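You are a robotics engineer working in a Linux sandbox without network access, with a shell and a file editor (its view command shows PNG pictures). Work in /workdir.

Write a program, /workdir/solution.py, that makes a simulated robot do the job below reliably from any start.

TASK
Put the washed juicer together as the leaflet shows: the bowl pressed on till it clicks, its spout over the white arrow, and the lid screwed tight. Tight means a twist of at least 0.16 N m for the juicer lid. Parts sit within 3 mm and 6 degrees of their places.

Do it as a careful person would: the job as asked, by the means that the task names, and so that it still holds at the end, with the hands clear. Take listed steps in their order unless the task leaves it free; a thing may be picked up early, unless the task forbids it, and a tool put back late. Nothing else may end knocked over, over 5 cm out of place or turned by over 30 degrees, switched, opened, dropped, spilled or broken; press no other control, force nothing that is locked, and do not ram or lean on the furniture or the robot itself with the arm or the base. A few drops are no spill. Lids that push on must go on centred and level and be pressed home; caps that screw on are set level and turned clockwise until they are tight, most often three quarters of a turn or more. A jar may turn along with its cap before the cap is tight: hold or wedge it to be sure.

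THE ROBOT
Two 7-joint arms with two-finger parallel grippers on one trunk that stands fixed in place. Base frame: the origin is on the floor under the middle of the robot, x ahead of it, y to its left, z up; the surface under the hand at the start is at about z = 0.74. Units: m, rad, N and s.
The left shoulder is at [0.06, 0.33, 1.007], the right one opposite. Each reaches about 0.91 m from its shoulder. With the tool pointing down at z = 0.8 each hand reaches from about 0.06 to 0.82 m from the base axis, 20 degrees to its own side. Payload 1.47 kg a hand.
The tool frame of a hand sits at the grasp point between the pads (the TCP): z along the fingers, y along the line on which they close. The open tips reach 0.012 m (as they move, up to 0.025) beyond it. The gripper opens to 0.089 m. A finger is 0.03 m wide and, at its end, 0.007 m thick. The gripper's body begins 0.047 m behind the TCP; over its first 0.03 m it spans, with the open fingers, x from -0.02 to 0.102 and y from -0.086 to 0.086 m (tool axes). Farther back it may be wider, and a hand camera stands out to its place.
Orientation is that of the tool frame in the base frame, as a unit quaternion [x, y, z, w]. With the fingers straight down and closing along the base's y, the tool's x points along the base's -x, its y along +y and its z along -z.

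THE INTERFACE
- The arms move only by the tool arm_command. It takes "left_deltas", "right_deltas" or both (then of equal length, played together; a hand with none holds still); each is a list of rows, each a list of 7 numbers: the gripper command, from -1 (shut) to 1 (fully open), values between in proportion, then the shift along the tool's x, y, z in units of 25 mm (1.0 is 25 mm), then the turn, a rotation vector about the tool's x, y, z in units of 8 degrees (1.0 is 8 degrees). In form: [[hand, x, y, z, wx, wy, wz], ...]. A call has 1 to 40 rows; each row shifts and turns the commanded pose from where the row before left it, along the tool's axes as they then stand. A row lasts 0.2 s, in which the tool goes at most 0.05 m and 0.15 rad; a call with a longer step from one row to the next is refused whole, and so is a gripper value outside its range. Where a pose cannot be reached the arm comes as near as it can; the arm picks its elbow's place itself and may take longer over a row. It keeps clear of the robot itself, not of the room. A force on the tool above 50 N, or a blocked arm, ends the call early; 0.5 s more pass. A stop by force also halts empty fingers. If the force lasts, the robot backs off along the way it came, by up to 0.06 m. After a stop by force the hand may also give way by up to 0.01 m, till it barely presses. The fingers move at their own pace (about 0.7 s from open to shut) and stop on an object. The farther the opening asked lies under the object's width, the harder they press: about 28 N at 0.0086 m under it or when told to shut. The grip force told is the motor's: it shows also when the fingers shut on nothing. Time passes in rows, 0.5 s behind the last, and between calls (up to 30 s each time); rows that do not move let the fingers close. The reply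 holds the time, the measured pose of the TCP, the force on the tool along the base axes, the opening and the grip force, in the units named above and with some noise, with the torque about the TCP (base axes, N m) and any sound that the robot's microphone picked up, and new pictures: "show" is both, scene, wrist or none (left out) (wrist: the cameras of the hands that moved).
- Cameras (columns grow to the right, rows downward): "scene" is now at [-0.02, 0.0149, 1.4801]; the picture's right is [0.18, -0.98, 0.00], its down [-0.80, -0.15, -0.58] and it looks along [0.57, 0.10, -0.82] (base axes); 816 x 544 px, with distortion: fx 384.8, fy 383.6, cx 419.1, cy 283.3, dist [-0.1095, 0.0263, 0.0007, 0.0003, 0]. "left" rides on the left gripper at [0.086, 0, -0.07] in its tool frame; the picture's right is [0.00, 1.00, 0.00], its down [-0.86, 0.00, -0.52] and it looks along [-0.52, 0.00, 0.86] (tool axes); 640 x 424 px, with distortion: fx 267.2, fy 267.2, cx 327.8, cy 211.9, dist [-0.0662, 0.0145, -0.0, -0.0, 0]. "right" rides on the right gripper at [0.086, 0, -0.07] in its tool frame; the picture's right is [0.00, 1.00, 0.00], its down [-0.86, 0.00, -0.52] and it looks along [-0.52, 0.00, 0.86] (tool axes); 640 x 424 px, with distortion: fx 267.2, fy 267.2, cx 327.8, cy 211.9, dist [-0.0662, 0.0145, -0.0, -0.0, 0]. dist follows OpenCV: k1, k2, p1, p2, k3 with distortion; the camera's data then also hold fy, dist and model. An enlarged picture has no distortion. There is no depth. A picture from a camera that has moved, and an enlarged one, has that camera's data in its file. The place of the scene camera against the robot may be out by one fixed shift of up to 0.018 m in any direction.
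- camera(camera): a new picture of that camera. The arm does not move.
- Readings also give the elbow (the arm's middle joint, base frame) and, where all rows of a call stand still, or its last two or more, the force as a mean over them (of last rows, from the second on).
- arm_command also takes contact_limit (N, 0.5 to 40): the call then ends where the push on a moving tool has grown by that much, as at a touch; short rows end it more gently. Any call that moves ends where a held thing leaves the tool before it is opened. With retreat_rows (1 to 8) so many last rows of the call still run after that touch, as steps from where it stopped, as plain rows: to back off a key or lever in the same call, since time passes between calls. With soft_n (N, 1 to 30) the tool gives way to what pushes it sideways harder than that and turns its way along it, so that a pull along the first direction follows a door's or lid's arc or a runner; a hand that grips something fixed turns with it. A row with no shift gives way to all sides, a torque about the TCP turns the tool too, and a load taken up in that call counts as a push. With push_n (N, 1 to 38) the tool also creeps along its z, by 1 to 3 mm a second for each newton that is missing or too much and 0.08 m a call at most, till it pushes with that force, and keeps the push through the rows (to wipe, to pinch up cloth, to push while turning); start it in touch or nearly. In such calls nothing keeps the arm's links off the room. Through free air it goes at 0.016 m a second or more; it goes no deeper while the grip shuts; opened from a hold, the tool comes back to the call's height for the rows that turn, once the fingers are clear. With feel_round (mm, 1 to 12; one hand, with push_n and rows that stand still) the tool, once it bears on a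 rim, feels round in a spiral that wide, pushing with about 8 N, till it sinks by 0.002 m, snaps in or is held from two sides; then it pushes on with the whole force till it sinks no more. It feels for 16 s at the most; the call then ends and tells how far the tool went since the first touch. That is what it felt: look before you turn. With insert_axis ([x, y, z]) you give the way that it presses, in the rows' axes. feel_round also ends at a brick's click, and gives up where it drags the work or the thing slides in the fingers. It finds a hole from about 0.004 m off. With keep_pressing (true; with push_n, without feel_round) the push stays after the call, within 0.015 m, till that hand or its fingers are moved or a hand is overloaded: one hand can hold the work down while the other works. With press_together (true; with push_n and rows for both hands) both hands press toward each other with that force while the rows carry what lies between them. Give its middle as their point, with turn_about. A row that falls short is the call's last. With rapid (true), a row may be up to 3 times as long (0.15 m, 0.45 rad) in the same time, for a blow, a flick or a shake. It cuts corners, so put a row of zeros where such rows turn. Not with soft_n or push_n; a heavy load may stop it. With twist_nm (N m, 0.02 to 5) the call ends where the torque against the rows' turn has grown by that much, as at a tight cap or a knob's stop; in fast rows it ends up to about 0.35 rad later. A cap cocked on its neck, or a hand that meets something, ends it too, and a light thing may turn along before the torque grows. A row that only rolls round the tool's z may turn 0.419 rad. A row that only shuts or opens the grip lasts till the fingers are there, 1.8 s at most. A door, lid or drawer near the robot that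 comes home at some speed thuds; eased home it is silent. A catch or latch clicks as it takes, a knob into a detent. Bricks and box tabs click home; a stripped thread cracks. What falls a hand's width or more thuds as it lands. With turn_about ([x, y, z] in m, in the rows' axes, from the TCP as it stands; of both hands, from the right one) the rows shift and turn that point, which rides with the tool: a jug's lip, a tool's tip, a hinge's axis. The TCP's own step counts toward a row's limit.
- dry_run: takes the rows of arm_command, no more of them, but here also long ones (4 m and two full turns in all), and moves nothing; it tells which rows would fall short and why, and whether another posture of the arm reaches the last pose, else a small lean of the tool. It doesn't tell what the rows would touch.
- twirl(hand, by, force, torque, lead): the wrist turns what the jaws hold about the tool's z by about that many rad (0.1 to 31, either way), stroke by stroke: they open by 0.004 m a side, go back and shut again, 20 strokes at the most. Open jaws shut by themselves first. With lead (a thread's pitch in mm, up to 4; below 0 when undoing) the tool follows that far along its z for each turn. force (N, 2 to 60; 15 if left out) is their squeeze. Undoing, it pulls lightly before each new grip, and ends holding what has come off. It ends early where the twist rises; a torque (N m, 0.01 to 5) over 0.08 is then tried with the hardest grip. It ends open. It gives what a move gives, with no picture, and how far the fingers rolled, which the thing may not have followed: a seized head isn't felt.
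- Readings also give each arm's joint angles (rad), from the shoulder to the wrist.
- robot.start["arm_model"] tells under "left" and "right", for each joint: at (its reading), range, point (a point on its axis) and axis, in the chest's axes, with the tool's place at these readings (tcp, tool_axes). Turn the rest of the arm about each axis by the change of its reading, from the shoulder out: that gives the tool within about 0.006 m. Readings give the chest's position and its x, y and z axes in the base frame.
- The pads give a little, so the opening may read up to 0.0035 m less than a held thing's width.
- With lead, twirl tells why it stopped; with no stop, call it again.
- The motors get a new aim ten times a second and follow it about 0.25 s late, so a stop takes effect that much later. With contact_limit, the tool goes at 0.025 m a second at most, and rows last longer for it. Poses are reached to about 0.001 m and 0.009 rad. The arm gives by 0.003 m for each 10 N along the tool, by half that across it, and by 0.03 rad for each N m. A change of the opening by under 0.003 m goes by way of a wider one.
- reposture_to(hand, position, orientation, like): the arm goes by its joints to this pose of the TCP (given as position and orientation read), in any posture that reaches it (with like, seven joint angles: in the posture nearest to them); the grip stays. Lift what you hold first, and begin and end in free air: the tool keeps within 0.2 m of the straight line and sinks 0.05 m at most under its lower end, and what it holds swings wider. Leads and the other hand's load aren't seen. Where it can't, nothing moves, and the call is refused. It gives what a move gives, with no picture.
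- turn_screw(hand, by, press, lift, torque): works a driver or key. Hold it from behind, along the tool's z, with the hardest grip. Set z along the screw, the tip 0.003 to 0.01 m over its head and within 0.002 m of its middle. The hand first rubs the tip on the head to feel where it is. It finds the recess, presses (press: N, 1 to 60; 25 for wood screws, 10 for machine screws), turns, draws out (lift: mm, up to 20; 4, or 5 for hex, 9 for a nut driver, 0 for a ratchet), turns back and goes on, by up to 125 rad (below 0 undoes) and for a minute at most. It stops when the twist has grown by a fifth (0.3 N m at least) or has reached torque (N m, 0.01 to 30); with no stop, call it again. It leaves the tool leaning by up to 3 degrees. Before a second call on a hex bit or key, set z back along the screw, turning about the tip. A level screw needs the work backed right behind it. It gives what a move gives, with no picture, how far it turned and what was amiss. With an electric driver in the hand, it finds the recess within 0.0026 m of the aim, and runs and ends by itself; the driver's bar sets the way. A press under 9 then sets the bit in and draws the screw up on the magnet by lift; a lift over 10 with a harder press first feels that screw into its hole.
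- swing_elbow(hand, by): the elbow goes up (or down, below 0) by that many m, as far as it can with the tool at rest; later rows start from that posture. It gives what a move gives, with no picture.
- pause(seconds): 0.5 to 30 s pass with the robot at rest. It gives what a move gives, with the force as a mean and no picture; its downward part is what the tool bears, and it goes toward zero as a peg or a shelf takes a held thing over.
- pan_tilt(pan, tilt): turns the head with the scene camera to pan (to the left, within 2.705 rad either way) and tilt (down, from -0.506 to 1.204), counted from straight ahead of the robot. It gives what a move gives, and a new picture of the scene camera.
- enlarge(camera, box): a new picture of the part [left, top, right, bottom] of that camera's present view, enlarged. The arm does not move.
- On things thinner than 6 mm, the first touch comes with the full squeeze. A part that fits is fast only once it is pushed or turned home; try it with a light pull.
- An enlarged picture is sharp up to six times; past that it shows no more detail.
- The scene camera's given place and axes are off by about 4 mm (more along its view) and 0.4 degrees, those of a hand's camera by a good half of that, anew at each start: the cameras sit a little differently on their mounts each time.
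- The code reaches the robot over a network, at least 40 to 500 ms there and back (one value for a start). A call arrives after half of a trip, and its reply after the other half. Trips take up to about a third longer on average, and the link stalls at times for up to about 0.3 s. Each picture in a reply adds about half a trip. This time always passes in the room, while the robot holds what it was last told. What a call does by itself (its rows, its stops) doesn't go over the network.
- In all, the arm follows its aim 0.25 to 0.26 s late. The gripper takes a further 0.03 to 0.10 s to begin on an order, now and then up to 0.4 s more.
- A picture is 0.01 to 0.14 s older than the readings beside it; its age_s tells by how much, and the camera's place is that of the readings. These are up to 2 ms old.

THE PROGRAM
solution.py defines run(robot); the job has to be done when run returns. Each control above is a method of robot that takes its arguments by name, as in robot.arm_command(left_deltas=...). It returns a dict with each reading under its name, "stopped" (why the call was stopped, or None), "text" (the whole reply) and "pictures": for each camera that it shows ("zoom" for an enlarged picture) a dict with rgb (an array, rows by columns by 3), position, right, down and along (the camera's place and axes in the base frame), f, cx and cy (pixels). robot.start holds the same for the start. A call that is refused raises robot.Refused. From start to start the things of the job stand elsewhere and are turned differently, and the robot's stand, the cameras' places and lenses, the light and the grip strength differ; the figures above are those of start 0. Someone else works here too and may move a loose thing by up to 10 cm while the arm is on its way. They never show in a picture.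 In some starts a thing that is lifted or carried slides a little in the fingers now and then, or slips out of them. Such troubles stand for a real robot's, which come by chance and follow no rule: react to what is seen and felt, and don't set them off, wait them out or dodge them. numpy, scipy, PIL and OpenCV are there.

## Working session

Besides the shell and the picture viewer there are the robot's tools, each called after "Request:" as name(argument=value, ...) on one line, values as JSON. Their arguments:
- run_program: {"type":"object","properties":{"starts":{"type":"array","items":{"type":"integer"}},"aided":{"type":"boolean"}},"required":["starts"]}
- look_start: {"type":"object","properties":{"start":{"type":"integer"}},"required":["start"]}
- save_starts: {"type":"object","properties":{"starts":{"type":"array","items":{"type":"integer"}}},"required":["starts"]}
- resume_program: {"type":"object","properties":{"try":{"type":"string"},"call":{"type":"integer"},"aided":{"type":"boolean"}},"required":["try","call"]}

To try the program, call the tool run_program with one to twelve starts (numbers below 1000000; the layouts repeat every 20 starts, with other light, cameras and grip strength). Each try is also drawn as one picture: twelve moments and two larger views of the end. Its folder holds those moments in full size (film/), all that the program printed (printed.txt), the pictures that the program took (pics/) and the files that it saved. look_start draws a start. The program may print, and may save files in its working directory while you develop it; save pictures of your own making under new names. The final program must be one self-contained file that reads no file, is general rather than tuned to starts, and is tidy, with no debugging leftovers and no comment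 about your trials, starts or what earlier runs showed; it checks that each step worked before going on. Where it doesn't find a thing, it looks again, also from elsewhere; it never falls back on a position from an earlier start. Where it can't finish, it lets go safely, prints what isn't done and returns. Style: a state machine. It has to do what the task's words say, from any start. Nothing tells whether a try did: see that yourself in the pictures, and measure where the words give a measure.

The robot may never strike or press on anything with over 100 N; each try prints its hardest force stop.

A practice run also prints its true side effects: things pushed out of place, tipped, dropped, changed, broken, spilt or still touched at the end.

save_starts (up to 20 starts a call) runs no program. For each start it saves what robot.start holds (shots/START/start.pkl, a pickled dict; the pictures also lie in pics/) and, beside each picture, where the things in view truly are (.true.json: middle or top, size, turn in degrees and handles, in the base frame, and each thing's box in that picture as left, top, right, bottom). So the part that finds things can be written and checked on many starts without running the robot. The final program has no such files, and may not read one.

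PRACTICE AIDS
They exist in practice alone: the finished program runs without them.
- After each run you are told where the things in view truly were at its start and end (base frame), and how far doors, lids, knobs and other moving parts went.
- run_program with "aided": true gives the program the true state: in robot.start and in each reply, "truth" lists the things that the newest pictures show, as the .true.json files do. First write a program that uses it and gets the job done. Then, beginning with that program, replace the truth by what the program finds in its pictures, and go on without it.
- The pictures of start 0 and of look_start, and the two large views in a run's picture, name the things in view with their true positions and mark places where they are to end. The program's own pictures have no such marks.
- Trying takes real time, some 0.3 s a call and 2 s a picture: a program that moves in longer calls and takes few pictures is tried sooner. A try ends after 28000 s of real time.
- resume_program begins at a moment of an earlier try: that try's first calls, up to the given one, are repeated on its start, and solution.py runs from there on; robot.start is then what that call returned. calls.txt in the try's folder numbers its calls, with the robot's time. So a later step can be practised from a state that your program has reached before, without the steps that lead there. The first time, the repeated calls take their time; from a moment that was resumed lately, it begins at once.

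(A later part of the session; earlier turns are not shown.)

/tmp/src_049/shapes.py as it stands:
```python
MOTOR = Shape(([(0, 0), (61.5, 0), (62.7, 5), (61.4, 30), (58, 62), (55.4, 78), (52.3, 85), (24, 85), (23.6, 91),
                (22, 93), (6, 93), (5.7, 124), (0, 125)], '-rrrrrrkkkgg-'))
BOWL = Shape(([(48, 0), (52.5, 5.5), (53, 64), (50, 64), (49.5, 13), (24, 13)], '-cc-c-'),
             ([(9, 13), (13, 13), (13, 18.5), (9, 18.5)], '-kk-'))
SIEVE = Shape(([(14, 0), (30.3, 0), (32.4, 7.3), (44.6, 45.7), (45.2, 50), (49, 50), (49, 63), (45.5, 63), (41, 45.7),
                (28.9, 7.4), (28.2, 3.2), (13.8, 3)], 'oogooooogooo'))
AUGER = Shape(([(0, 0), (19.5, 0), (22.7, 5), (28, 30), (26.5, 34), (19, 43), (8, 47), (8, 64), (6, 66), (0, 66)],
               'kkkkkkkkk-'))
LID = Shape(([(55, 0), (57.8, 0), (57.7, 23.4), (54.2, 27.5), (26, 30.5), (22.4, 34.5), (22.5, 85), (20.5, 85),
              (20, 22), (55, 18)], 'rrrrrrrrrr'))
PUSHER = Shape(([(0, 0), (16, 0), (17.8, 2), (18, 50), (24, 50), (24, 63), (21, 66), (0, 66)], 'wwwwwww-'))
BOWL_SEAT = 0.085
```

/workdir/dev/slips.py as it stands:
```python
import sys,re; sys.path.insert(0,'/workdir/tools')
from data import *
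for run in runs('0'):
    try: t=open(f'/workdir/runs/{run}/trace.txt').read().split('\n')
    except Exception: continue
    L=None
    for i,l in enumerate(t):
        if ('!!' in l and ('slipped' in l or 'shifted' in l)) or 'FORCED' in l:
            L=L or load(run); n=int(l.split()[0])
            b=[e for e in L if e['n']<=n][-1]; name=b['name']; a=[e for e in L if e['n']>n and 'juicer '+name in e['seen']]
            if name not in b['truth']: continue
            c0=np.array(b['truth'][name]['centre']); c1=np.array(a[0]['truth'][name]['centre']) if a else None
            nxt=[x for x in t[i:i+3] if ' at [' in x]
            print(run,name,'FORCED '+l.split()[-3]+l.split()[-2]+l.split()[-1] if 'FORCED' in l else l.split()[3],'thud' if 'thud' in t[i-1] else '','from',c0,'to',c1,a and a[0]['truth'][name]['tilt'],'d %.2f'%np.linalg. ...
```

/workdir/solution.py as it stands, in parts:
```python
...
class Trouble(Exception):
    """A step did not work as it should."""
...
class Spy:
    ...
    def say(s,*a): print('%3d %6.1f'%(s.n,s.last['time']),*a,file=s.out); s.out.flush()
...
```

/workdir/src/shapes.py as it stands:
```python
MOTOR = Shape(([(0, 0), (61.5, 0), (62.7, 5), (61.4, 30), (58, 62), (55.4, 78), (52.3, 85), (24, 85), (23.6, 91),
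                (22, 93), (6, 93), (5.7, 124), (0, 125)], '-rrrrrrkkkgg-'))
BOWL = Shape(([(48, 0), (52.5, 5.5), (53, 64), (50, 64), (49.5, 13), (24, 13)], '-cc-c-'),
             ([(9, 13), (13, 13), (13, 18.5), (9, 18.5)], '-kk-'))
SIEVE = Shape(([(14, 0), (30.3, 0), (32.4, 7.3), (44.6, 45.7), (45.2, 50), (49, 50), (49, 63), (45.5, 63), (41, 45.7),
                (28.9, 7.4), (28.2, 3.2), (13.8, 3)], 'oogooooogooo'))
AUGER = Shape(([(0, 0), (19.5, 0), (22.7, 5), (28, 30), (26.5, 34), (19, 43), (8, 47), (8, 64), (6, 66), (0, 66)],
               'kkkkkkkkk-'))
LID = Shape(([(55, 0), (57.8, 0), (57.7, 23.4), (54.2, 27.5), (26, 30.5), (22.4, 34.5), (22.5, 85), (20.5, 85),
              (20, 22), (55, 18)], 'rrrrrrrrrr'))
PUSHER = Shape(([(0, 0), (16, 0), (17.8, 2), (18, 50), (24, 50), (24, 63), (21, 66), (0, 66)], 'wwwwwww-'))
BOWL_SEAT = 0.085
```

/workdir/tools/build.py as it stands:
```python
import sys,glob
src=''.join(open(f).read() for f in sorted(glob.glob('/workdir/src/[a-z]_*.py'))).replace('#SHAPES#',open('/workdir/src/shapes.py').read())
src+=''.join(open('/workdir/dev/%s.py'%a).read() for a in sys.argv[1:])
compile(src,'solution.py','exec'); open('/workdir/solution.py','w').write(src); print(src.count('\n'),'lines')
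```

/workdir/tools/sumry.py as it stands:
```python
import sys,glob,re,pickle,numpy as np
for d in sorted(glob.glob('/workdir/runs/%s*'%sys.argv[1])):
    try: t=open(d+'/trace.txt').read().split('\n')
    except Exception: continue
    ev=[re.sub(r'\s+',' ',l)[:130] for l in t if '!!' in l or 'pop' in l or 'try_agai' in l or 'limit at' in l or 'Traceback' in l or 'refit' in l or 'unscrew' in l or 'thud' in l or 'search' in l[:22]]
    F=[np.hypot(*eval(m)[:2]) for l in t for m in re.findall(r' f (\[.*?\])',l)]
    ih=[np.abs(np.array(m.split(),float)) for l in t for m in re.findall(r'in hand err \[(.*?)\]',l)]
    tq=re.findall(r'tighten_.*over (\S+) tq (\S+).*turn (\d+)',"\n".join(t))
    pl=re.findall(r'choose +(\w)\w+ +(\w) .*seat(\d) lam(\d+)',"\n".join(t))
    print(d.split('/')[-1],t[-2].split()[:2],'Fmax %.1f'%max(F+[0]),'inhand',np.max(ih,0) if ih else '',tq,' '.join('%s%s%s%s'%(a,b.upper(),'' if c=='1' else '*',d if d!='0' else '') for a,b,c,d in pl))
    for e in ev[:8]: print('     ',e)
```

Request:
run_program(starts=[146,147,148,149,150,151,152,153,154,155,156,157], aided=true)

```text
start 146: the program ran to its end; ended at 417 s after 221 calls; force stops 0; side effects: none; picture: runs/052_start146/film.png
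truly, at the start (base frame, m): juicer sieve middle [0.693, -0.131, 0.771], turned -23.0 degrees; juicer auger middle [0.479, -0.031, 0.773], turned 4.0 degrees; juicer pusher middle [0.438, 0.072, 0.773], turned -86.0 degrees; juicer bowl middle [0.709, 0.289, 0.772], turned -70.0 degrees; juicer lid middle [0.469, 0.28, 0.782], turned 139.0 degrees; juicer motor middle [0.62, 0.025, 0.802], turned -90.0 degrees
truly, at the end (base frame, m): juicer sieve middle [0.621, 0.026, 0.87], turned 45.0 degrees; juicer pusher middle [0.62, 0.025, 0.947], turned -71.0 degrees; juicer bowl middle [0.599, 0.014, 0.857], turned -90.0 degrees; juicer lid middle [0.62, 0.025, 0.922], turned 110.0 degrees; yellow bottle collar middle [0.505, 0.505, 0.751], turned 90.0 degrees; blue bottle hood middle [0.515, 0.415, 0.762], turned 90.0 degrees; filter seal middle [0.58, -0.765, 0.76], turned 90.0 degrees; mineral cartridge middle [0.655, -0.625, 0.785], turned 90.0 degrees; blue bottle collar middle [0.595, 0.505, 0.751], turned 90.0 degrees; filter seal middle [0.58, -0.84, 0.76], turned 90.0 degrees; baby bottle caddy middle [0.645, 0.725, 0.76], turned -90.0 degrees; pink bottle hood middle [0.605, 0.415, 0.762], turned 90.0 degrees; seal board middle [0.58, -0.84, 0.749], turned -90.0 degrees; sediment cartridge middle [0.705, -0.555, 0.785], turned 90.0 degrees
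carry: the part slipped out of the fingers
The juicer is put together.

start 147: the program ran to its end; ended at 331 s after 172 calls; force stops 0; side effects: none; picture: runs/052_start147/film.png
truly, at the start (base frame, m): juicer sieve middle [0.625, -0.176, 0.771], turned 44.0 degrees; juicer auger middle [0.406, 0.008, 0.773], turned 43.0 degrees; juicer pusher middle [0.495, -0.214, 0.773], turned 85.0 degrees; juicer bowl middle [0.658, 0.227, 0.772], turned 81.0 degrees; juicer lid middle [0.449, 0.2, 0.782], turned -61.0 degrees; juicer motor middle [0.57, -0.025, 0.802], turned -90.0 degrees; blue bottle hood middle [0.465, 0.365, 0.762], turned 90.0 degrees
truly, at the end (base frame, m): juicer sieve middle [0.571, -0.025, 0.87], turned 60.0 degrees; juicer pusher middle [0.571, -0.024, 0.947], turned 100.0 degrees; juicer bowl middle [0.549, -0.036, 0.857], turned -90.0 degrees; juicer lid middle [0.57, -0.025, 0.922], turned -66.0 degrees; yellow bottle collar middle [0.455, 0.455, 0.751], turned 90.0 degrees; mineral cartridge middle [0.605, -0.675, 0.785], turned 90.0 degrees; baby bottle caddy middle [0.595, 0.675, 0.76], turned -90.0 degrees; blue bottle collar middle [0.545, 0.455, 0.751], turned 90.0 degrees; filter seal middle [0.53, -0.815, 0.76], turned 90.0 degrees; blue bottle hood middle [0.465, 0.365, 0.762], turned 90.0 degrees; sediment cartridge middle [0.655, -0.605, 0.785], turned 90.0 degrees; pink bottle hood middle [0.555, 0.365, 0.762], turned 90.0 degrees; filter seal middle [0.53, -0.89, 0.76], turned 90.0 degrees; pink bottle collar middle [0.635, 0.455, 0.751], turned 90.0 degrees; blue baby bottle middle [0.465, 0.975, 0.8], turned -130.0 degrees; seal board middle [0.53, -0.89, 0.749], turned -90.0 degrees
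The juicer is put together.

start 148: the program ran to its end; ended at 380 s after 174 calls; force stops 0; side effects: none; picture: runs/052_start148/film.png
truly, at the start (base frame, m): juicer sieve middle [0.724, -0.13, 0.771], turned -138.0 degrees; juicer auger middle [0.486, 0.028, 0.773], turned -110.0 degrees; juicer pusher middle [0.513, -0.194, 0.773], turned 114.0 degrees; juicer bowl middle [0.698, 0.261, 0.772], turned -30.0 degrees; juicer lid middle [0.525, 0.229, 0.782], turned 93.0 degrees; blue bottle hood middle [0.515, 0.415, 0.762], turned 90.0 degrees; juicer motor middle [0.62, 0.025, 0.802], turned -90.0 degrees; pink bottle hood middle [0.605, 0.415, 0.762], turned 90.0 degrees; yellow bottle collar middle [0.505, 0.505, 0.751], turned 90.0 degrees
truly, at the end (base frame, m): juicer sieve middle [0.621, 0.025, 0.87], turned -122.0 degrees; juicer pusher middle [0.621, 0.025, 0.947], turned 129.0 degrees; juicer bowl middle [0.599, 0.014, 0.857], turned -89.0 degrees; juicer lid middle [0.62, 0.025, 0.922], turned 85.0 degrees; yellow bottle collar middle [0.505, 0.505, 0.751], turned 90.0 degrees; blue bottle hood middle [0.515, 0.415, 0.762], turned 90.0 degrees; filter seal middle [0.58, -0.765, 0.76], turned 90.0 degrees; mineral cartridge middle [0.655, -0.625, 0.785], turned 90.0 degrees; blue bottle collar middle [0.595, 0.505, 0.751], turned 90.0 degrees; filter seal middle [0.58, -0.84, 0.76], turned 90.0 degrees; pink bottle hood middle [0.605, 0.415, 0.762], turned 90.0 degrees; baby bottle caddy middle [0.645, 0.725, 0.76], turned -90.0 degrees; seal board middle [0.58, -0.84, 0.749], turned -90.0 degrees; sediment cartridge middle [0.705, -0.555, 0.785], turned 90.0 degrees
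The juicer is put together.

start 149: the program ran to its end; ended at 409 s after 200 calls; force stops 0; side effects: none; picture: runs/052_start149/film.png
truly, at the start (base frame, m): juicer sieve middle [0.706, -0.227, 0.771], turned -85.0 degrees; juicer auger middle [0.471, -0.232, 0.773], turned 14.0 degrees; juicer pusher middle [0.6, -0.243, 0.773], turned 114.0 degrees; juicer bowl middle [0.673, 0.127, 0.772], turned 75.0 degrees; juicer lid middle [0.444, 0.061, 0.782], turned -139.0 degrees; blue bottle hood middle [0.515, 0.315, 0.762], turned 90.0 degrees; juicer motor middle [0.62, -0.075, 0.802], turned -90.0 degrees; pink bottle hood middle [0.605, 0.315, 0.762], turned 90.0 degrees
truly, at the end (base frame, m): juicer sieve middle [0.62, -0.074, 0.87], turned -57.0 degrees; juicer auger middle [0.62, -0.075, 0.877], turned 34.0 degrees; juicer pusher middle [0.619, -0.074, 0.947], turned 113.0 degrees; juicer bowl middle [0.599, -0.086, 0.857], turned -90.0 degrees; juicer lid middle [0.62, -0.075, 0.922], turned -159.0 degrees; yellow bottle collar middle [0.505, 0.405, 0.751], turned 90.0 degrees; mineral cartridge middle [0.655, -0.725, 0.785], turned 90.0 degrees; baby bottle caddy middle [0.645, 0.625, 0.76], turned -90.0 degrees; blue baby bottle middle [0.515, 0.925, 0.8], turned -130.0 degrees; sediment cartridge middle [0.705, -0.655, 0.785], turned 90.0 degrees; blue bottle collar middle [0.595, 0.405, 0.751], turned 90.0 degrees; filter seal middle [0.58, -0.865, 0.76], turned 90.0 degrees
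carry: the part slipped out of the fingers
The juicer is put together.

start 150: the program ran to its end; ended at 305 s after 172 calls; force stops 0; side effects: none; picture: runs/052_start150/film.png
truly, at the start (base frame, m): juicer sieve middle [0.674, -0.123, 0.771], turned 60.0 degrees; juicer auger middle [0.532, -0.122, 0.773], turned -97.0 degrees; juicer pusher middle [0.547, -0.196, 0.773], turned 83.0 degrees; juicer bowl middle [0.655, 0.212, 0.772], turned 11.0 degrees; juicer lid middle [0.453, 0.048, 0.782], turned 108.0 degrees; juicer motor middle [0.62, 0.025, 0.802], turned -90.0 degrees
truly, at the end (base frame, m): juicer sieve middle [0.619, 0.025, 0.87], turned 42.0 degrees; juicer pusher middle [0.62, 0.026, 0.947], turned 105.0 degrees; juicer bowl middle [0.599, 0.014, 0.857], turned -90.0 degrees; juicer lid middle [0.62, 0.025, 0.922], turned 147.0 degrees; yellow bottle collar middle [0.505, 0.505, 0.751], turned 90.0 degrees; blue bottle hood middle [0.515, 0.415, 0.762], turned 90.0 degrees; filter seal middle [0.58, -0.765, 0.76], turned 90.0 degrees; mineral cartridge middle [0.655, -0.625, 0.785], turned 90.0 degrees; blue bottle collar middle [0.595, 0.505, 0.751], turned 90.0 degrees; filter seal middle [0.58, -0.84, 0.76], turned 90.0 degrees; pink bottle hood middle [0.605, 0.415, 0.762], turned 90.0 degrees; baby bottle caddy middle [0.645, 0.725, 0.76], turned -90.0 degrees; seal board middle [0.58, -0.84, 0.749], turned -90.0 degrees; sediment cartridge middle [0.705, -0.555, 0.785], turned 90.0 degrees
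The juicer is put together.

start 151: the program ran to its end; ended at 320 s after 174 calls; force stops 0; side effects: none; picture: runs/052_start151/film.png
truly, at the start (base frame, m): juicer sieve middle [0.768, -0.221, 0.771], turned -52.0 degrees; juicer auger middle [0.635, -0.237, 0.773], turned -121.0 degrees; juicer pusher middle [0.537, -0.085, 0.773], turned 112.0 degrees; juicer bowl middle [0.706, 0.184, 0.772], turned 178.0 degrees; juicer lid middle [0.516, 0.08, 0.782], turned -94.0 degrees; blue bottle hood middle [0.565, 0.315, 0.762], turned 90.0 degrees
truly, at the end (base frame, m): juicer sieve middle [0.67, -0.076, 0.87], turned -5.0 degrees; juicer auger middle [0.67, -0.075, 0.877], turned -88.0 degrees; juicer pusher middle [0.67, -0.074, 0.947], turned 96.0 degrees; juicer bowl middle [0.649, -0.086, 0.857], turned -90.0 degrees; juicer lid middle [0.67, -0.075, 0.922], turned -101.0 degrees; yellow bottle collar middle [0.555, 0.405, 0.751], turned 90.0 degrees; blue baby bottle middle [0.565, 0.925, 0.8], turned -130.0 degrees
The juicer is put together.

start 152: the program ran to its end; ended at 406 s after 237 calls; force stops 0; side effects: none; picture: runs/052_start152/film.png
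truly, at the start (base frame, m): juicer sieve middle [0.685, -0.149, 0.771], turned -51.0 degrees; juicer auger middle [0.512, -0.168, 0.773], turned 129.0 degrees; juicer pusher middle [0.498, -0.052, 0.773], turned 42.0 degrees; juicer bowl middle [0.722, 0.173, 0.772], turned -93.0 degrees; juicer lid middle [0.51, 0.182, 0.782], turned 165.0 degrees; blue bottle hood middle [0.515, 0.415, 0.762], turned 90.0 degrees; juicer motor middle [0.62, 0.025, 0.802], turned -90.0 degrees; pink bottle hood middle [0.605, 0.415, 0.762], turned 90.0 degrees; yellow bottle collar middle [0.505, 0.505, 0.751], turned 90.0 degrees; yellow bottle hood middle [0.695, 0.415, 0.762], turned 90.0 degrees
truly, at the end (base frame, m): juicer sieve middle [0.619, 0.026, 0.87], turned -65.0 degrees; juicer pusher middle [0.619, 0.026, 0.947], turned 34.0 degrees; juicer bowl middle [0.599, 0.014, 0.857], turned -89.0 degrees; juicer lid middle [0.62, 0.025, 0.922], turned 88.0 degrees; yellow bottle collar middle [0.505, 0.505, 0.751], turned 90.0 degrees; blue bottle hood middle [0.515, 0.415, 0.762], turned 90.0 degrees; filter seal middle [0.58, -0.765, 0.76], turned 90.0 degrees; mineral cartridge middle [0.655, -0.625, 0.785], turned 90.0 degrees; blue bottle collar middle [0.595, 0.505, 0.751], turned 90.0 degrees; filter seal middle [0.58, -0.84, 0.76], turned 90.0 degrees; baby bottle caddy middle [0.645, 0.725, 0.76], turned -90.0 degrees; pink bottle hood middle [0.605, 0.415, 0.762], turned 90.0 degrees; seal board middle [0.58, -0.84, 0.749], turned -90.0 degrees; sediment cartridge middle [0.705, -0.555, 0.785], turned 90.0 degrees
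carry: the part slipped out of the fingers
carry: the part slipped out of the fingers
carry: the part slipped out of the fingers
The juicer is put together.

start 153: the program ran to its end; ended at 377 s after 173 calls; force stops 0; side effects: none; picture: runs/052_start153/film.png
truly, at the start (base frame, m): juicer sieve middle [0.726, -0.136, 0.771], turned -161.0 degrees; juicer auger middle [0.74, 0.086, 0.773], turned 157.0 degrees; juicer pusher middle [0.561, -0.143, 0.773], turned -19.0 degrees; juicer bowl middle [0.544, 0.252, 0.772], turned 111.0 degrees; juicer lid middle [0.436, -0.068, 0.782], turned -35.0 degrees; blue bottle hood middle [0.515, 0.415, 0.762], turned 90.0 degrees; juicer motor middle [0.62, 0.025, 0.802], turned -90.0 degrees; pink bottle hood middle [0.605, 0.415, 0.762], turned 90.0 degrees
truly, at the end (base frame, m): juicer sieve middle [0.62, 0.026, 0.87], turned -144.0 degrees; juicer pusher middle [0.619, 0.027, 0.947], turned -4.0 degrees; juicer bowl middle [0.599, 0.014, 0.857], turned -90.0 degrees; juicer lid middle [0.62, 0.025, 0.922], turned -12.0 degrees; yellow bottle collar middle [0.505, 0.505, 0.751], turned 90.0 degrees; blue bottle hood middle [0.515, 0.415, 0.762], turned 90.0 degrees; filter seal middle [0.58, -0.765, 0.76], turned 90.0 degrees; mineral cartridge middle [0.655, -0.625, 0.785], turned 90.0 degrees; blue bottle collar middle [0.595, 0.505, 0.751], turned 90.0 degrees; filter seal middle [0.58, -0.84, 0.76], turned 90.0 degrees; pink bottle hood middle [0.605, 0.415, 0.762], turned 90.0 degrees; baby bottle caddy middle [0.645, 0.725, 0.76], turned -90.0 degrees; seal board middle [0.58, -0.84, 0.749], turned -90.0 degrees; sediment cartridge middle [0.705, -0.555, 0.785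], turned 90.0 degrees
The juicer is put together.

start 154: the program ran to its end; ended at 427 s after 240 calls; force stops 0; side effects: none; picture: runs/052_start154/film.png
truly, at the start (base frame, m): juicer sieve middle [0.7, -0.126, 0.771], turned 95.0 degrees; juicer auger middle [0.448, -0.184, 0.773], turned -107.0 degrees; juicer pusher middle [0.703, -0.225, 0.773], turned -114.0 degrees; juicer bowl middle [0.661, 0.148, 0.772], turned 7.0 degrees; juicer lid middle [0.486, 0.128, 0.782], turned -37.0 degrees; juicer motor middle [0.57, -0.075, 0.802], turned -90.0 degrees; blue bottle hood middle [0.465, 0.315, 0.762], turned 90.0 degrees; pink bottle hood middle [0.555, 0.315, 0.762], turned 90.0 degrees; yellow bottle collar middle [0.455, 0.405, 0.751], turned 90.0 degrees
truly, at the end (base frame, m): juicer sieve middle [0.571, -0.074, 0.87], turned 109.0 degrees; juicer pusher middle [0.57, -0.075, 0.947], turned -116.0 degrees; juicer bowl middle [0.549, -0.086, 0.857], turned -89.0 degrees; juicer lid middle [0.57, -0.075, 0.922], turned -53.0 degrees; mineral cartridge middle [0.605, -0.725, 0.785], turned 90.0 degrees; baby bottle caddy middle [0.595, 0.625, 0.76], turned -90.0 degrees; yellow bottle collar middle [0.455, 0.405, 0.751], turned 90.0 degrees; sediment cartridge middle [0.655, -0.655, 0.785], turned 90.0 degrees; blue baby bottle middle [0.465, 0.925, 0.8], turned -130.0 degrees; blue bottle collar middle [0.545, 0.405, 0.751], turned 90.0 degrees; filter seal middle [0.53, -0.865, 0.76], turned 90.0 degrees; blue bottle hood middle [0.465, 0.315, 0.762], turned 90.0 degrees; pink baby bottle middle [0.55, 0.925, 0.8], turned 90.0 degrees
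carry: the part slipped out of the fingers
carry: the part slipped out of the fingers
carry: the part slipped out of the fingers
The juicer is put together.

start 155: the program ran to its end; ended at 366 s after 175 calls; force stops 0; side effects: none; picture: runs/052_start155/film.png
truly, at the start (base frame, m): juicer sieve middle [0.628, -0.065, 0.771], turned 17.0 degrees; juicer auger middle [0.745, 0.012, 0.773], turned -56.0 degrees; juicer pusher middle [0.493, -0.013, 0.773], turned 2.0 degrees; juicer bowl middle [0.64, 0.336, 0.772], turned 174.0 degrees; juicer lid middle [0.473, 0.218, 0.782], turned -86.0 degrees; juicer motor middle [0.62, 0.075, 0.802], turned -90.0 degrees; blue bottle hood middle [0.515, 0.465, 0.762], turned 90.0 degrees
truly, at the end (base frame, m): juicer sieve middle [0.62, 0.076, 0.87], turned -44.0 degrees; juicer pusher middle [0.62, 0.075, 0.947], turned 31.0 degrees; juicer bowl middle [0.599, 0.064, 0.857], turned -90.0 degrees; juicer lid middle [0.62, 0.075, 0.922], turned -101.0 degrees; yellow bottle collar middle [0.505, 0.555, 0.751], turned 90.0 degrees; blue bottle hood middle [0.515, 0.465, 0.762], turned 90.0 degrees; filter seal middle [0.58, -0.715, 0.76], turned 90.0 degrees; blue bottle collar middle [0.595, 0.555, 0.751], turned 90.0 degrees; mineral cartridge middle [0.655, -0.575, 0.785], turned 90.0 degrees; filter seal middle [0.58, -0.79, 0.76], turned 90.0 degrees; pink bottle hood middle [0.605, 0.465, 0.762], turned 90.0 degrees; seal board middle [0.58, -0.79, 0.749], turned -90.0 degrees; filter seal middle [0.58, -0.865, 0.76], turned 90.0 degrees; baby bottle caddy middle [0.645, 0.775, 0.76], turned -90.0 degrees
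The juicer is put together.

start 156: the program ran to its end; ended at 389 s after 187 calls; force stops 0; side effects: none; picture: runs/052_start156/film.png
truly, at the start (base frame, m): juicer sieve middle [0.683, -0.185, 0.771], turned -147.0 degrees; juicer auger middle [0.726, -0.061, 0.773], turned 122.0 degrees; juicer pusher middle [0.418, -0.096, 0.773], turned 23.0 degrees; juicer bowl middle [0.648, 0.183, 0.772], turned -151.0 degrees; juicer lid middle [0.425, 0.114, 0.782], turned -95.0 degrees; juicer motor middle [0.57, -0.025, 0.802], turned -90.0 degrees; blue bottle hood middle [0.465, 0.365, 0.762], turned 90.0 degrees
truly, at the end (base frame, m): juicer sieve middle [0.571, -0.024, 0.87], turned -134.0 degrees; juicer pusher middle [0.571, -0.025, 0.947], turned 165.0 degrees; juicer bowl middle [0.549, -0.036, 0.857], turned -90.0 degrees; juicer lid middle [0.57, -0.025, 0.922], turned -92.0 degrees; yellow bottle collar middle [0.455, 0.455, 0.751], turned 90.0 degrees; mineral cartridge middle [0.605, -0.675, 0.785], turned 90.0 degrees; baby bottle caddy middle [0.595, 0.675, 0.76], turned -90.0 degrees; filter seal middle [0.53, -0.815, 0.76], turned 90.0 degrees; blue bottle collar middle [0.545, 0.455, 0.751], turned 90.0 degrees; blue bottle hood middle [0.465, 0.365, 0.762], turned 90.0 degrees; sediment cartridge middle [0.655, -0.605, 0.785], turned 90.0 degrees; pink bottle hood middle [0.555, 0.365, 0.762], turned 90.0 degrees; filter seal middle [0.53, -0.89, 0.76], turned 90.0 degrees; pink bottle collar middle [0.635, 0.455, 0.751], turned 90.0 degrees; seal board middle [0.53, -0.89, 0.749], turned -90.0 degrees
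close_in: the pusher is not where it was
The juicer is put together.

start 157: the program ran to its end; ended at 416 s after 218 calls; force stops 0; side effects: none; picture: runs/052_start157/film.png
truly, at the start (base frame, m): juicer sieve middle [0.706, -0.281, 0.771], turned 2.0 degrees; juicer auger middle [0.546, -0.207, 0.773], turned 80.0 degrees; juicer pusher middle [0.548, -0.028, 0.773], turned 23.0 degrees; juicer bowl middle [0.697, 0.147, 0.772], turned -120.0 degrees; juicer lid middle [0.499, 0.136, 0.782], turned -99.0 degrees; blue bottle hood middle [0.565, 0.315, 0.762], turned 90.0 degrees
truly, at the end (base frame, m): juicer sieve middle [0.669, -0.075, 0.87], turned -14.0 degrees; juicer pusher middle [0.671, -0.076, 0.947], turned 68.0 degrees; juicer bowl middle [0.649, -0.086, 0.857], turned -90.0 degrees; juicer lid middle [0.67, -0.075, 0.922], turned -85.0 degrees; yellow bottle collar middle [0.555, 0.405, 0.751], turned 90.0 degrees; blue baby bottle middle [0.565, 0.925, 0.8], turned -130.0 degrees
carry: the part slipped out of the fingers
carry: the part slipped out of the fingers
The juicer is put together.
```

```bash
cd /workdir && python3 tools/sumry.py 052; python3 dev/slips.py | grep 052_; grep -h "insert   pusher" runs/052*/trace.txt; grep -n -B12 -A12 "not where" runs/052_start156/trace.txt | cut -c1-200
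```

```text
052_start146 ['221', '416.8'] Fmax 1.5 inhand [1.4 1.2 0.8] [('0.5', '0.29', '342')] bL sR sR*45 sR aL lL lL pL10
       64 124.0 !! carry Trouble('the part slipped out of the fingers')
052_start147 ['172', '331.2'] Fmax 1.3 inhand [1.2 0.9 1. ] [('-0.2', '0.30', '346')] bL sR aL lL pR
052_start148 ['174', '380.1'] Fmax 1.4 inhand [0.5 1.3 1.1] [('-1.0', '0.28', '340')] bL sR aR10 lL pR10
052_start149 ['200', '408.4'] Fmax 1.3 inhand [2.  0.9 1.4] [('-3.1', '0.28', '345')] bL sR sR aR aR lR pR
       65 142.1 !! carry Trouble('the part slipped out of the fingers')
052_start150 ['172', '305.2'] Fmax 1.4 inhand [1.2 1.4 1. ] [('-1.2', '0.28', '341')] bL sR aR10 lL pR10
052_start151 ['174', '319.8'] Fmax 1.9 inhand [0.9 1.  1.2] [('-0.6', '0.32', '348')] bL20 sR aR10 lR pR20
052_start152 ['237', '405.9'] Fmax 1.2 inhand [1.5 1.3 0.7] [('-0.8', '0.29', '342')] bL bL sR aR10 lL lL lL pR20 pR10
       36 76.3 !! carry Trouble('the part slipped out of the fingers')
      142 236.7 !! carry Trouble('the part slipped out of the fingers')
      208 357.3 !! carry Trouble('the part slipped out of the fingers')
052_start153 ['173', '376.9'] Fmax 1.3 inhand [1.6 1.8 1.2] [('-0.8', '0.29', '345')] bL sR aL10 lL pR10
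052_start154 ['240', '427.0'] Fmax 1.2 inhand [2.4 0.8 2.6] [('-1.8', '0.29', '341')] bL sR aR aR aR aR aR lL pR
       90 168.3 !! carry Trouble('the part slipped out of the fingers')
      109 198.0 !! carry Trouble('the part slipped out of the fingers')
      136 235.9 !! carry Trouble('the part slipped out of the fingers')
052_start155 ['175', '365.6'] Fmax 1.9 inhand [1.4 1.4 0.9] [('-2.0', '0.28', '342')] bL sR aR30 lL pR20
052_start156 ['187', '389.2'] Fmax 1.2 inhand [1.4 1.  1.1] [('-0.4', '0.30', '346')] bL sR aR10 lL pR pR
      158 329.2 !! close_in Trouble('the pusher is not where it was')
052_start157 ['218', '415.8'] Fmax 1.6 inhand [1.3 1.6 1.9] [('-1.2', '0.28', '348')] bL10 sR sR aR10 aR10 lR lR pL30
       97 177.6 !! carry Trouble('the part slipped out of the fingers')
      143 261.6 !! carry Trouble('the part slipped out of the fingers')
052_start146 sieve carry  from [ 0.693 -0.131  0.772] to [ 0.718 -0.184  0.779] 69 d 0.06
052_start149 sieve carry  from [ 0.707 -0.229  0.772] to [ 0.71  -0.289  0.771] 0 d 0.06
052_start152 bowl carry  from [0.722 0.171 0.772] to [0.678 0.124 0.772] 0 d 0.06
052_start152 lid carry  from [0.594 0.176 0.783] to [0.628 0.162 0.782] 0 d 0.04
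052_start152 pusher carry  from [ 0.498 -0.052  0.773] to [ 0.6   -0.132  0.773] 0 d 0.13
052_start154 auger carry  from [ 0.448 -0.184  0.773] to [ 0.565 -0.232  0.773] 0 d 0.13
052_start154 auger carry  from [ 0.565 -0.232  0.773] to [ 0.568 -0.24   0.773] 0 d 0.01
052_start154 auger carry  from [ 0.475 -0.202  0.773] to [ 0.521 -0.228  0.773] 0 d 0.05
052_start157 auger carry  from [ 0.546 -0.206  0.773] to [ 0.64  -0.235  0.773] 0 d 0.10
052_start157 lid carry  from [0.497 0.138 0.783] to [0.561 0.101 0.782] 0 d 0.07
216  407.3 insert   pusher l at [620  25 948] t0 w 48.1 over 0.1 (0.0s)
167  321.9 insert   pusher r at [570 -25 947] t0 w 47.9 over -0.4 (0.0s)
169  369.2 insert   pusher r at [620  24 947] t0 w 47.3 over -0.5 (0.0s)
195  398.1 insert   pusher r at [619 -74 947] t1 w 47.8 over -0.2 (0.0s)
167  295.7 insert   pusher r at [620  26 948] t0 w 47.8 over 0.9 (0.0s)
169  309.7 insert   pusher r at [670 -75 948] t1 w 47.4 over 0.3 (0.0s)
232  396.4 insert   pusher r at [619  26 948] t0 w 47.6 over 0.2 (0.0s)
168  365.8 insert   pusher r at [620  26 947] t1 w 47.3 over -0.3 (0.0s)
235  417.9 insert   pusher r at [570 -75 947] t1 w 47.3 over -0.0 (0.0s)
170  354.4 insert   pusher r at [621  74 947] t0 w 48.0 over -0.4 (0.0s)
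182  378.6 insert   pusher r at [570 -26 947] t1 w 47.9 over -0.2 (0.0s)
213  404.8 insert   pusher l at [671 -75 947] t0 w 47.1 over -0.0 (0.0s)
69-134  286.2       f [0.0, 0.1, -0.4] [0.02, -0.01, 0.01] [ 360.1 -620.2 1060.1]
70-135  287.6       f [1.0, 0.1, 1.3] [-0.02, 0.05, -0.03] [ 360.1 -620.2 1060.1]
71-136  289.2       f [0.7, -0.8, 0.5] [0.05, 0.01, -0.01] [ 360.1 -620.2 1060.1]
72-137  291.8       f [-0.5, -0.1, -0.1] [-0.02, 0.02, 0.02] [ 360.1 -620.2 1060.1]
73-137  291.8     .. arm_command [] stopped in row 8 (left hand): the torque grew by the amount asked; the commanded pose is now the measured one
74-137  291.8 screw_li lid    l at [570 -25 922] t2 w 44.8 over -0.2 tq -0.16 F [-0.3  0.1  0.6] turn 346 (0.1s)
75-145  306.3 tighten_ lid    l at [569 -25 922] t2 w 44.8 over -0.4 tq 0.30 F [0.1 0.7 0.2] turn 346 (0.0s)
76-147  309.3 release  lid    l at [424 115 783] t0 (0.0s)
77-148  309.3 check    lid    l (0.1s)
78-152  318.3 survey   pusher l at [418 -96 773] t0 err [-0.3  0.4  0. ] t0 leaflet 0.810 edge 0.316 front 0.418 (0.3s)
79-153  318.3 choose   pusher r at [418 -96 773] t0 plan c0.1 seat1 lam0 lean 0/0 roll 1.0/-0.0 goal [ 0.57 -0.02  0.91] t0 (0.1s)
80-155  324.9 approach pusher r at [418 -96 773] t0 err [ 0.4 -0.   0.2] t0 (0.1s)
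81:158  329.2   !! close_in Trouble('the pusher is not where it was')
82-158  329.2 close_in pusher r at [418 -96 773] t0 err [-76.6  48.    0.2] t0 (0.4s)
83-160  335.7 recover  pusher r (0.0s)
84-164  343.6 survey   pusher r at [ 495 -143  773] t0 err [-0.5  0.8  0.1] t0 leaflet 0.810 edge 0.316 front 0.418 (0.5s)
85-165  343.6 choose   pusher r at [ 495 -143  773] t0 plan c0.3 seat1 lam0 lean 0/0 roll -2.2/-0.0 goal [ 0.57 -0.02  0.91] t0 (0.1s)
86-167  349.6 approach pusher r at [ 496 -144  773] t0 err [0.5 0.3 0.1] t0 (0.1s)
87-172  358.1 close_in pusher r at [ 495 -144  773] t0 err [0.3 0.3 0.3] t0 (0.2s)
88-175  362.3 take_hol pusher r at [ 496 -143  780] t0 err [0.5 1.2 0.3] t0 w 47.9 over -167.2 (0.1s)
89-177  370.1 carry    pusher r at [ 510  -59 1013] t0 w 47.9 over 65.7 (0.0s)
90-178  370.1     in hand err [ 0.6 -0.4  0.3] tilt 0.8/1
91-180  372.6     in hand err [-0.1 -0.1  0.3] tilt 1.1/0
92-181  374.4 align    pusher r at [ 571  -25 1008] t1 w 47.9 over 60.6 (0.2s)
93-182  378.6 insert   pusher r at [570 -26 947] t1 w 47.9 over -0.2 (0.0s)
```

```bash
cd /workdir && cp -r src /tmp/src_052 && python3 tools/build.py && cp solution.py dev/good_052.py && cat dev/drops.py && cat > dev/branch.py <<'E'


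_done=set()
def HOOK(A,spy,name):
    k=int(round(spy.start['pictures']['scene']['f']*1000))%2
    key=(name,spy.name)
    if key in _done: return None
    if name=='align' and spy.name in (('bowl','auger','pusher'),('sieve','lid'))[k]:
        _done.add(key); raise Trouble('TEST put_back')
    if name=='release' and spy.name=='lid':
        _done.add(key); spy.say('TEST unscrew'); return A.unscrew_lid
E
python3 tools/build.py wrap branch
```

```text
1634 lines

_DROPPED=set(); _RNG=np.random.default_rng(int(_time.time()))
WHICH=('bowl','sieve','auger','lid','pusher')
def HOOK(self,spy,name):
    if name=='carry' and self.plan.seating and self.part.name not in _DROPPED and self.part.name in WHICH:
        _DROPPED.add(self.part.name)
        arm,plan,planner=self.arm,self.plan,self.planner()
        above=planner.above_goal(plan); beside=arm.within_reach(moved(above,-0.07*above[:3,0]*[1,1,0]))
        path=planner.carry_path(arm,arm.T,beside,plan.grasp,plan.grip.width)+arm.route(beside,above,above[2,3])
        rows=arm.rows_along(path,0.03,0.145); k=int(_RNG.uniform(0.8,1.0)*len(rows))
        d=[[-1.0,*map(float,r)] for r in rows[:k]]+[[min(1,(plan.grip.width+0.012)/0.0445-1),*map(float,r)] for r in rows[k:k+2]]
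        arm.set_opening(plan.grip.width+0.012)
        for i in range(0,len(d),40): arm.note(self.robot.arm_command(**{arm.side+'_deltas':d[i:i+40]}))
        arm.holding=None; spy.say('FORCED DROP at row',k,'of',len(rows),np.round(arm.T[:3,3],2))
        raise Trouble('dropped on purpose')
1715 lines
```

Request:
run_program(starts=[158,159,160,161,162,163], aided=true)

```text
start 158: the program ran to its end; ended at 606 s after 296 calls; force stops 0; side effects: none; picture: runs/053_start158/film.png
truly, at the start (base frame, m): juicer sieve middle [0.696, -0.199, 0.771], turned -97.0 degrees; juicer auger middle [0.539, -0.206, 0.773], turned -146.0 degrees; juicer pusher middle [0.443, -0.148, 0.773], turned -138.0 degrees; juicer bowl middle [0.539, 0.215, 0.772], turned -47.0 degrees; juicer lid middle [0.407, -0.009, 0.782], turned -37.0 degrees; juicer motor middle [0.57, -0.025, 0.802], turned -90.0 degrees; blue bottle hood middle [0.465, 0.365, 0.762], turned 90.0 degrees
truly, at the end (base frame, m): juicer sieve middle [0.57, -0.026, 0.87], turned -85.0 degrees; juicer pusher middle [0.57, -0.026, 0.947], turned -108.0 degrees; juicer bowl middle [0.549, -0.036, 0.857], turned -89.0 degrees; juicer lid middle [0.57, -0.025, 0.922], turned 107.0 degrees; yellow bottle collar middle [0.455, 0.455, 0.751], turned 90.0 degrees; mineral cartridge middle [0.605, -0.675, 0.785], turned 90.0 degrees; baby bottle caddy middle [0.595, 0.675, 0.76], turned -90.0 degrees; filter seal middle [0.53, -0.815, 0.76], turned 90.0 degrees; blue bottle collar middle [0.545, 0.455, 0.751], turned 90.0 degrees; blue bottle hood middle [0.465, 0.365, 0.762], turned 90.0 degrees; sediment cartridge middle [0.655, -0.605, 0.785], turned 90.0 degrees; pink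 bottle hood middle [0.555, 0.365, 0.762], turned 90.0 degrees; filter seal middle [0.53, -0.89, 0.76], turned 90.0 degrees; pink bottle collar middle [0.635, 0.455, 0.751], turned 90.0 degrees; blue baby bottle middle [0.465, 0.975, 0.8], turned -130.0 degrees; seal board middle [0.53, -0.89, 0.749], turned -90.0 degrees
align: TEST put_back
align: TEST put_back
align: TEST put_back
The juicer is put together.

start 159: the program ran to its end; ended at 585 s after 296 calls; force stops 0; side effects: none; picture: runs/053_start159/film.png
truly, at the start (base frame, m): juicer sieve middle [0.636, -0.216, 0.771], turned -172.0 degrees; juicer auger middle [0.448, -0.269, 0.773], turned -134.0 degrees; juicer pusher middle [0.535, -0.283, 0.773], turned 82.0 degrees; juicer bowl middle [0.62, 0.109, 0.772], turned 174.0 degrees; juicer lid middle [0.429, 0.203, 0.782], turned 18.0 degrees; juicer motor middle [0.57, -0.075, 0.802], turned -90.0 degrees; blue bottle hood middle [0.465, 0.315, 0.762], turned 90.0 degrees
truly, at the end (base frame, m): juicer sieve middle [0.57, -0.075, 0.87], turned -156.0 degrees; juicer pusher middle [0.57, -0.075, 0.947], turned 109.0 degrees; juicer bowl middle [0.549, -0.086, 0.857], turned -89.0 degrees; juicer lid middle [0.57, -0.075, 0.922], turned 5.0 degrees; mineral cartridge middle [0.605, -0.725, 0.785], turned 90.0 degrees; baby bottle caddy middle [0.595, 0.625, 0.76], turned -90.0 degrees; yellow bottle collar middle [0.455, 0.405, 0.751], turned 90.0 degrees; sediment cartridge middle [0.655, -0.655, 0.785], turned 90.0 degrees; blue baby bottle middle [0.465, 0.925, 0.8], turned -130.0 degrees; blue bottle collar middle [0.545, 0.405, 0.751], turned 90.0 degrees; filter seal middle [0.53, -0.865, 0.76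], turned 90.0 degrees; blue bottle hood middle [0.465, 0.315, 0.762], turned 90.0 degrees; pink baby bottle middle [0.55, 0.925, 0.8], turned 90.0 degrees
align: TEST put_back
align: TEST put_back
set_down: the part slipped out of the fingers
align: TEST put_back
The juicer is put together.

start 160: the program ran to its end; ended at 590 s after 298 calls; force stops 0; side effects: none; picture: runs/053_start160/film.png
truly, at the start (base frame, m): juicer sieve middle [0.64, -0.172, 0.771], turned 91.0 degrees; juicer auger middle [0.716, -0.052, 0.773], turned -37.0 degrees; juicer pusher middle [0.43, -0.172, 0.773], turned 73.0 degrees; juicer bowl middle [0.569, 0.222, 0.772], turned 49.0 degrees; juicer lid middle [0.406, 0.022, 0.782], turned 59.0 degrees; juicer motor middle [0.57, -0.025, 0.802], turned -90.0 degrees; blue bottle hood middle [0.465, 0.365, 0.762], turned 90.0 degrees
truly, at the end (base frame, m): juicer sieve middle [0.569, -0.025, 0.87], turned 107.0 degrees; juicer pusher middle [0.57, -0.024, 0.947], turned 104.0 degrees; juicer bowl middle [0.548, -0.036, 0.857], turned -91.0 degrees; juicer lid middle [0.57, -0.025, 0.922], turned 112.0 degrees; yellow bottle collar middle [0.455, 0.455, 0.751], turned 90.0 degrees; mineral cartridge middle [0.605, -0.675, 0.785], turned 90.0 degrees; baby bottle caddy middle [0.595, 0.675, 0.76], turned -90.0 degrees; blue bottle collar middle [0.545, 0.455, 0.751], turned 90.0 degrees; filter seal middle [0.53, -0.815, 0.76], turned 90.0 degrees; blue bottle hood middle [0.465, 0.365, 0.762], turned 90.0 degrees; sediment cartridge middle [0.655, -0.605, 0.785], turned 90.0 degrees; pink bottle hood middle [0.555, 0.365, 0.762], turned 90.0 degrees; filter seal middle [0.53, -0.89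, 0.76], turned 90.0 degrees; pink bottle collar middle [0.635, 0.455, 0.751], turned 90.0 degrees; blue baby bottle middle [0.465, 0.975, 0.8], turned -130.0 degrees; seal board middle [0.53, -0.89, 0.749], turned -90.0 degrees
align: TEST put_back
align: TEST put_back
align: TEST put_back
The juicer is put together.

start 161: the program ran to its end; ended at 667 s after 295 calls; force stops 0; side effects: none; picture: runs/053_start161/film.png
truly, at the start (base frame, m): juicer sieve middle [0.784, -0.091, 0.771], turned 125.0 degrees; juicer auger middle [0.531, -0.04, 0.773], turned 116.0 degrees; juicer pusher middle [0.496, 0.079, 0.773], turned -125.0 degrees; juicer bowl middle [0.732, 0.302, 0.772], turned -86.0 degrees; juicer lid middle [0.551, 0.251, 0.782], turned 72.0 degrees; juicer motor middle [0.67, 0.075, 0.802], turned -90.0 degrees; blue bottle hood middle [0.565, 0.465, 0.762], turned 90.0 degrees
truly, at the end (base frame, m): juicer sieve middle [0.671, 0.075, 0.87], turned 144.0 degrees; juicer pusher middle [0.67, 0.077, 0.947], turned -124.0 degrees; juicer bowl middle [0.649, 0.064, 0.857], turned -89.0 degrees; juicer lid middle [0.67, 0.075, 0.922], turned 64.0 degrees; yellow bottle collar middle [0.555, 0.555, 0.751], turned 90.0 degrees; blue bottle hood middle [0.565, 0.465, 0.762], turned 90.0 degrees; filter seal middle [0.63, -0.715, 0.76], turned 90.0 degrees; blue bottle collar middle [0.645, 0.555, 0.751], turned 90.0 degrees; filter seal middle [0.63, -0.79, 0.76], turned 90.0 degrees; mineral cartridge middle [0.705, -0.575, 0.785], turned 90.0 degrees; pink bottle hood middle [0.655, 0.465, 0.762], turned 90.0 degrees; seal board middle [0.63, -0.79, 0.749], turned -90.0 degrees
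align: TEST put_back
align: TEST put_back
align: TEST put_back
The juicer is put together.

start 162: the program ran to its end; ended at 764 s after 364 calls; force stops 0; side effects: none; picture: runs/053_start162/film.png
truly, at the start (base frame, m): juicer sieve middle [0.695, -0.195, 0.771], turned 18.0 degrees; juicer auger middle [0.524, -0.239, 0.773], turned 32.0 degrees; juicer pusher middle [0.436, -0.136, 0.773], turned -161.0 degrees; juicer bowl middle [0.622, 0.224, 0.772], turned 166.0 degrees; juicer lid middle [0.414, 0.059, 0.782], turned 72.0 degrees; juicer motor middle [0.57, -0.025, 0.802], turned -90.0 degrees
truly, at the end (base frame, m): juicer sieve middle [0.571, -0.025, 0.87], turned -30.0 degrees; juicer pusher middle [0.571, -0.025, 0.947], turned -138.0 degrees; juicer bowl middle [0.549, -0.036, 0.857], turned -90.0 degrees; juicer lid middle [0.57, -0.025, 0.922], turned 140.0 degrees; yellow bottle collar middle [0.455, 0.455, 0.751], turned 90.0 degrees; mineral cartridge middle [0.605, -0.675, 0.785], turned 90.0 degrees; baby bottle caddy middle [0.595, 0.675, 0.76], turned -90.0 degrees; filter seal middle [0.53, -0.815, 0.76], turned 90.0 degrees; blue bottle collar middle [0.545, 0.455, 0.751], turned 90.0 degrees; sediment cartridge middle [0.655, -0.605, 0.785], turned 90.0 degrees; blue bottle hood middle [0.465, 0.365, 0.762], turned 90.0 degrees; pink bottle hood middle [0.555, 0.365, 0.762], turned 90.0 degrees; filter seal middle [0.53, -0.89, 0.76], turned 90.0 degrees; pink bottle collar middle [0.635, 0.455, 0.751], turned 90.0 degrees; seal board middle [0.53, -0.89, 0.749], turned -90.0 degrees
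carry: the part slipped out of the fingers
align: TEST put_back
carry: the part slipped out of the fingers
carry: the part slipped out of the fingers
align: TEST put_back
align: TEST put_back
The juicer is put together.

start 163: the program ran to its end; ended at 142 s after 58 calls; force stops 0; side effects: none; picture: runs/053_start163/film.png
truly, at the start (base frame, m): juicer sieve middle [0.411, 0.052, 0.771], turned -40.0 degrees; juicer auger middle [0.594, -0.04, 0.773], turned -14.0 degrees; juicer pusher middle [0.482, -0.071, 0.773], turned -97.0 degrees; juicer bowl middle [0.63, 0.342, 0.772], turned -73.0 degrees; juicer lid middle [0.457, 0.344, 0.782], turned 169.0 degrees; blue bottle hood middle [0.465, 0.465, 0.762], turned 90.0 degrees; juicer motor middle [0.57, 0.075, 0.802], turned -90.0 degrees; pink bottle hood middle [0.555, 0.465, 0.762], turned 90.0 degrees; yellow bottle collar middle [0.455, 0.555, 0.751], turned 90.0 degrees
truly, at the end (base frame, m): juicer sieve middle [0.41, 0.05, 0.771], turned -35.0 degrees; juicer auger middle [0.594, -0.04, 0.773], turned -14.0 degrees; juicer pusher middle [0.482, -0.071, 0.773], turned -97.0 degrees; juicer bowl middle [0.592, 0.172, 0.805], turned 17.0 degrees; juicer lid middle [0.457, 0.344, 0.782], turned 169.0 degrees; juicer motor middle [0.57, 0.075, 0.802], turned -90.0 degrees; pink bottle hood middle [0.555, 0.465, 0.762], turned 90.0 degrees; blue bottle hood middle [0.465, 0.465, 0.762], turned 90.0 degrees; yellow bottle hood middle [0.645, 0.465, 0.762], turned 90.0 degrees; blue bottle collar middle [0.545, 0.555, 0.751], turned 90.0 degrees; pink bottle collar middle [0.635, 0.555, 0.751], turned 90.0 degrees; yellow bottle collar middle [0.455, 0.555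, 0.751], turned 90.0 degrees; juicer leaflet middle [0.869, 0.106, 0.873], turned -93.0 degrees; filter seal middle [0.53, -0.715, 0.76], turned 90.0 degrees; mineral cartridge middle [0.605, -0.575, 0.785], turned 90.0 degrees; filter seal middle [0.53, -0.79, 0.76], turned 90.0 degrees
align: TEST put_back
approach: the bowl is not where it was
CRASH
```

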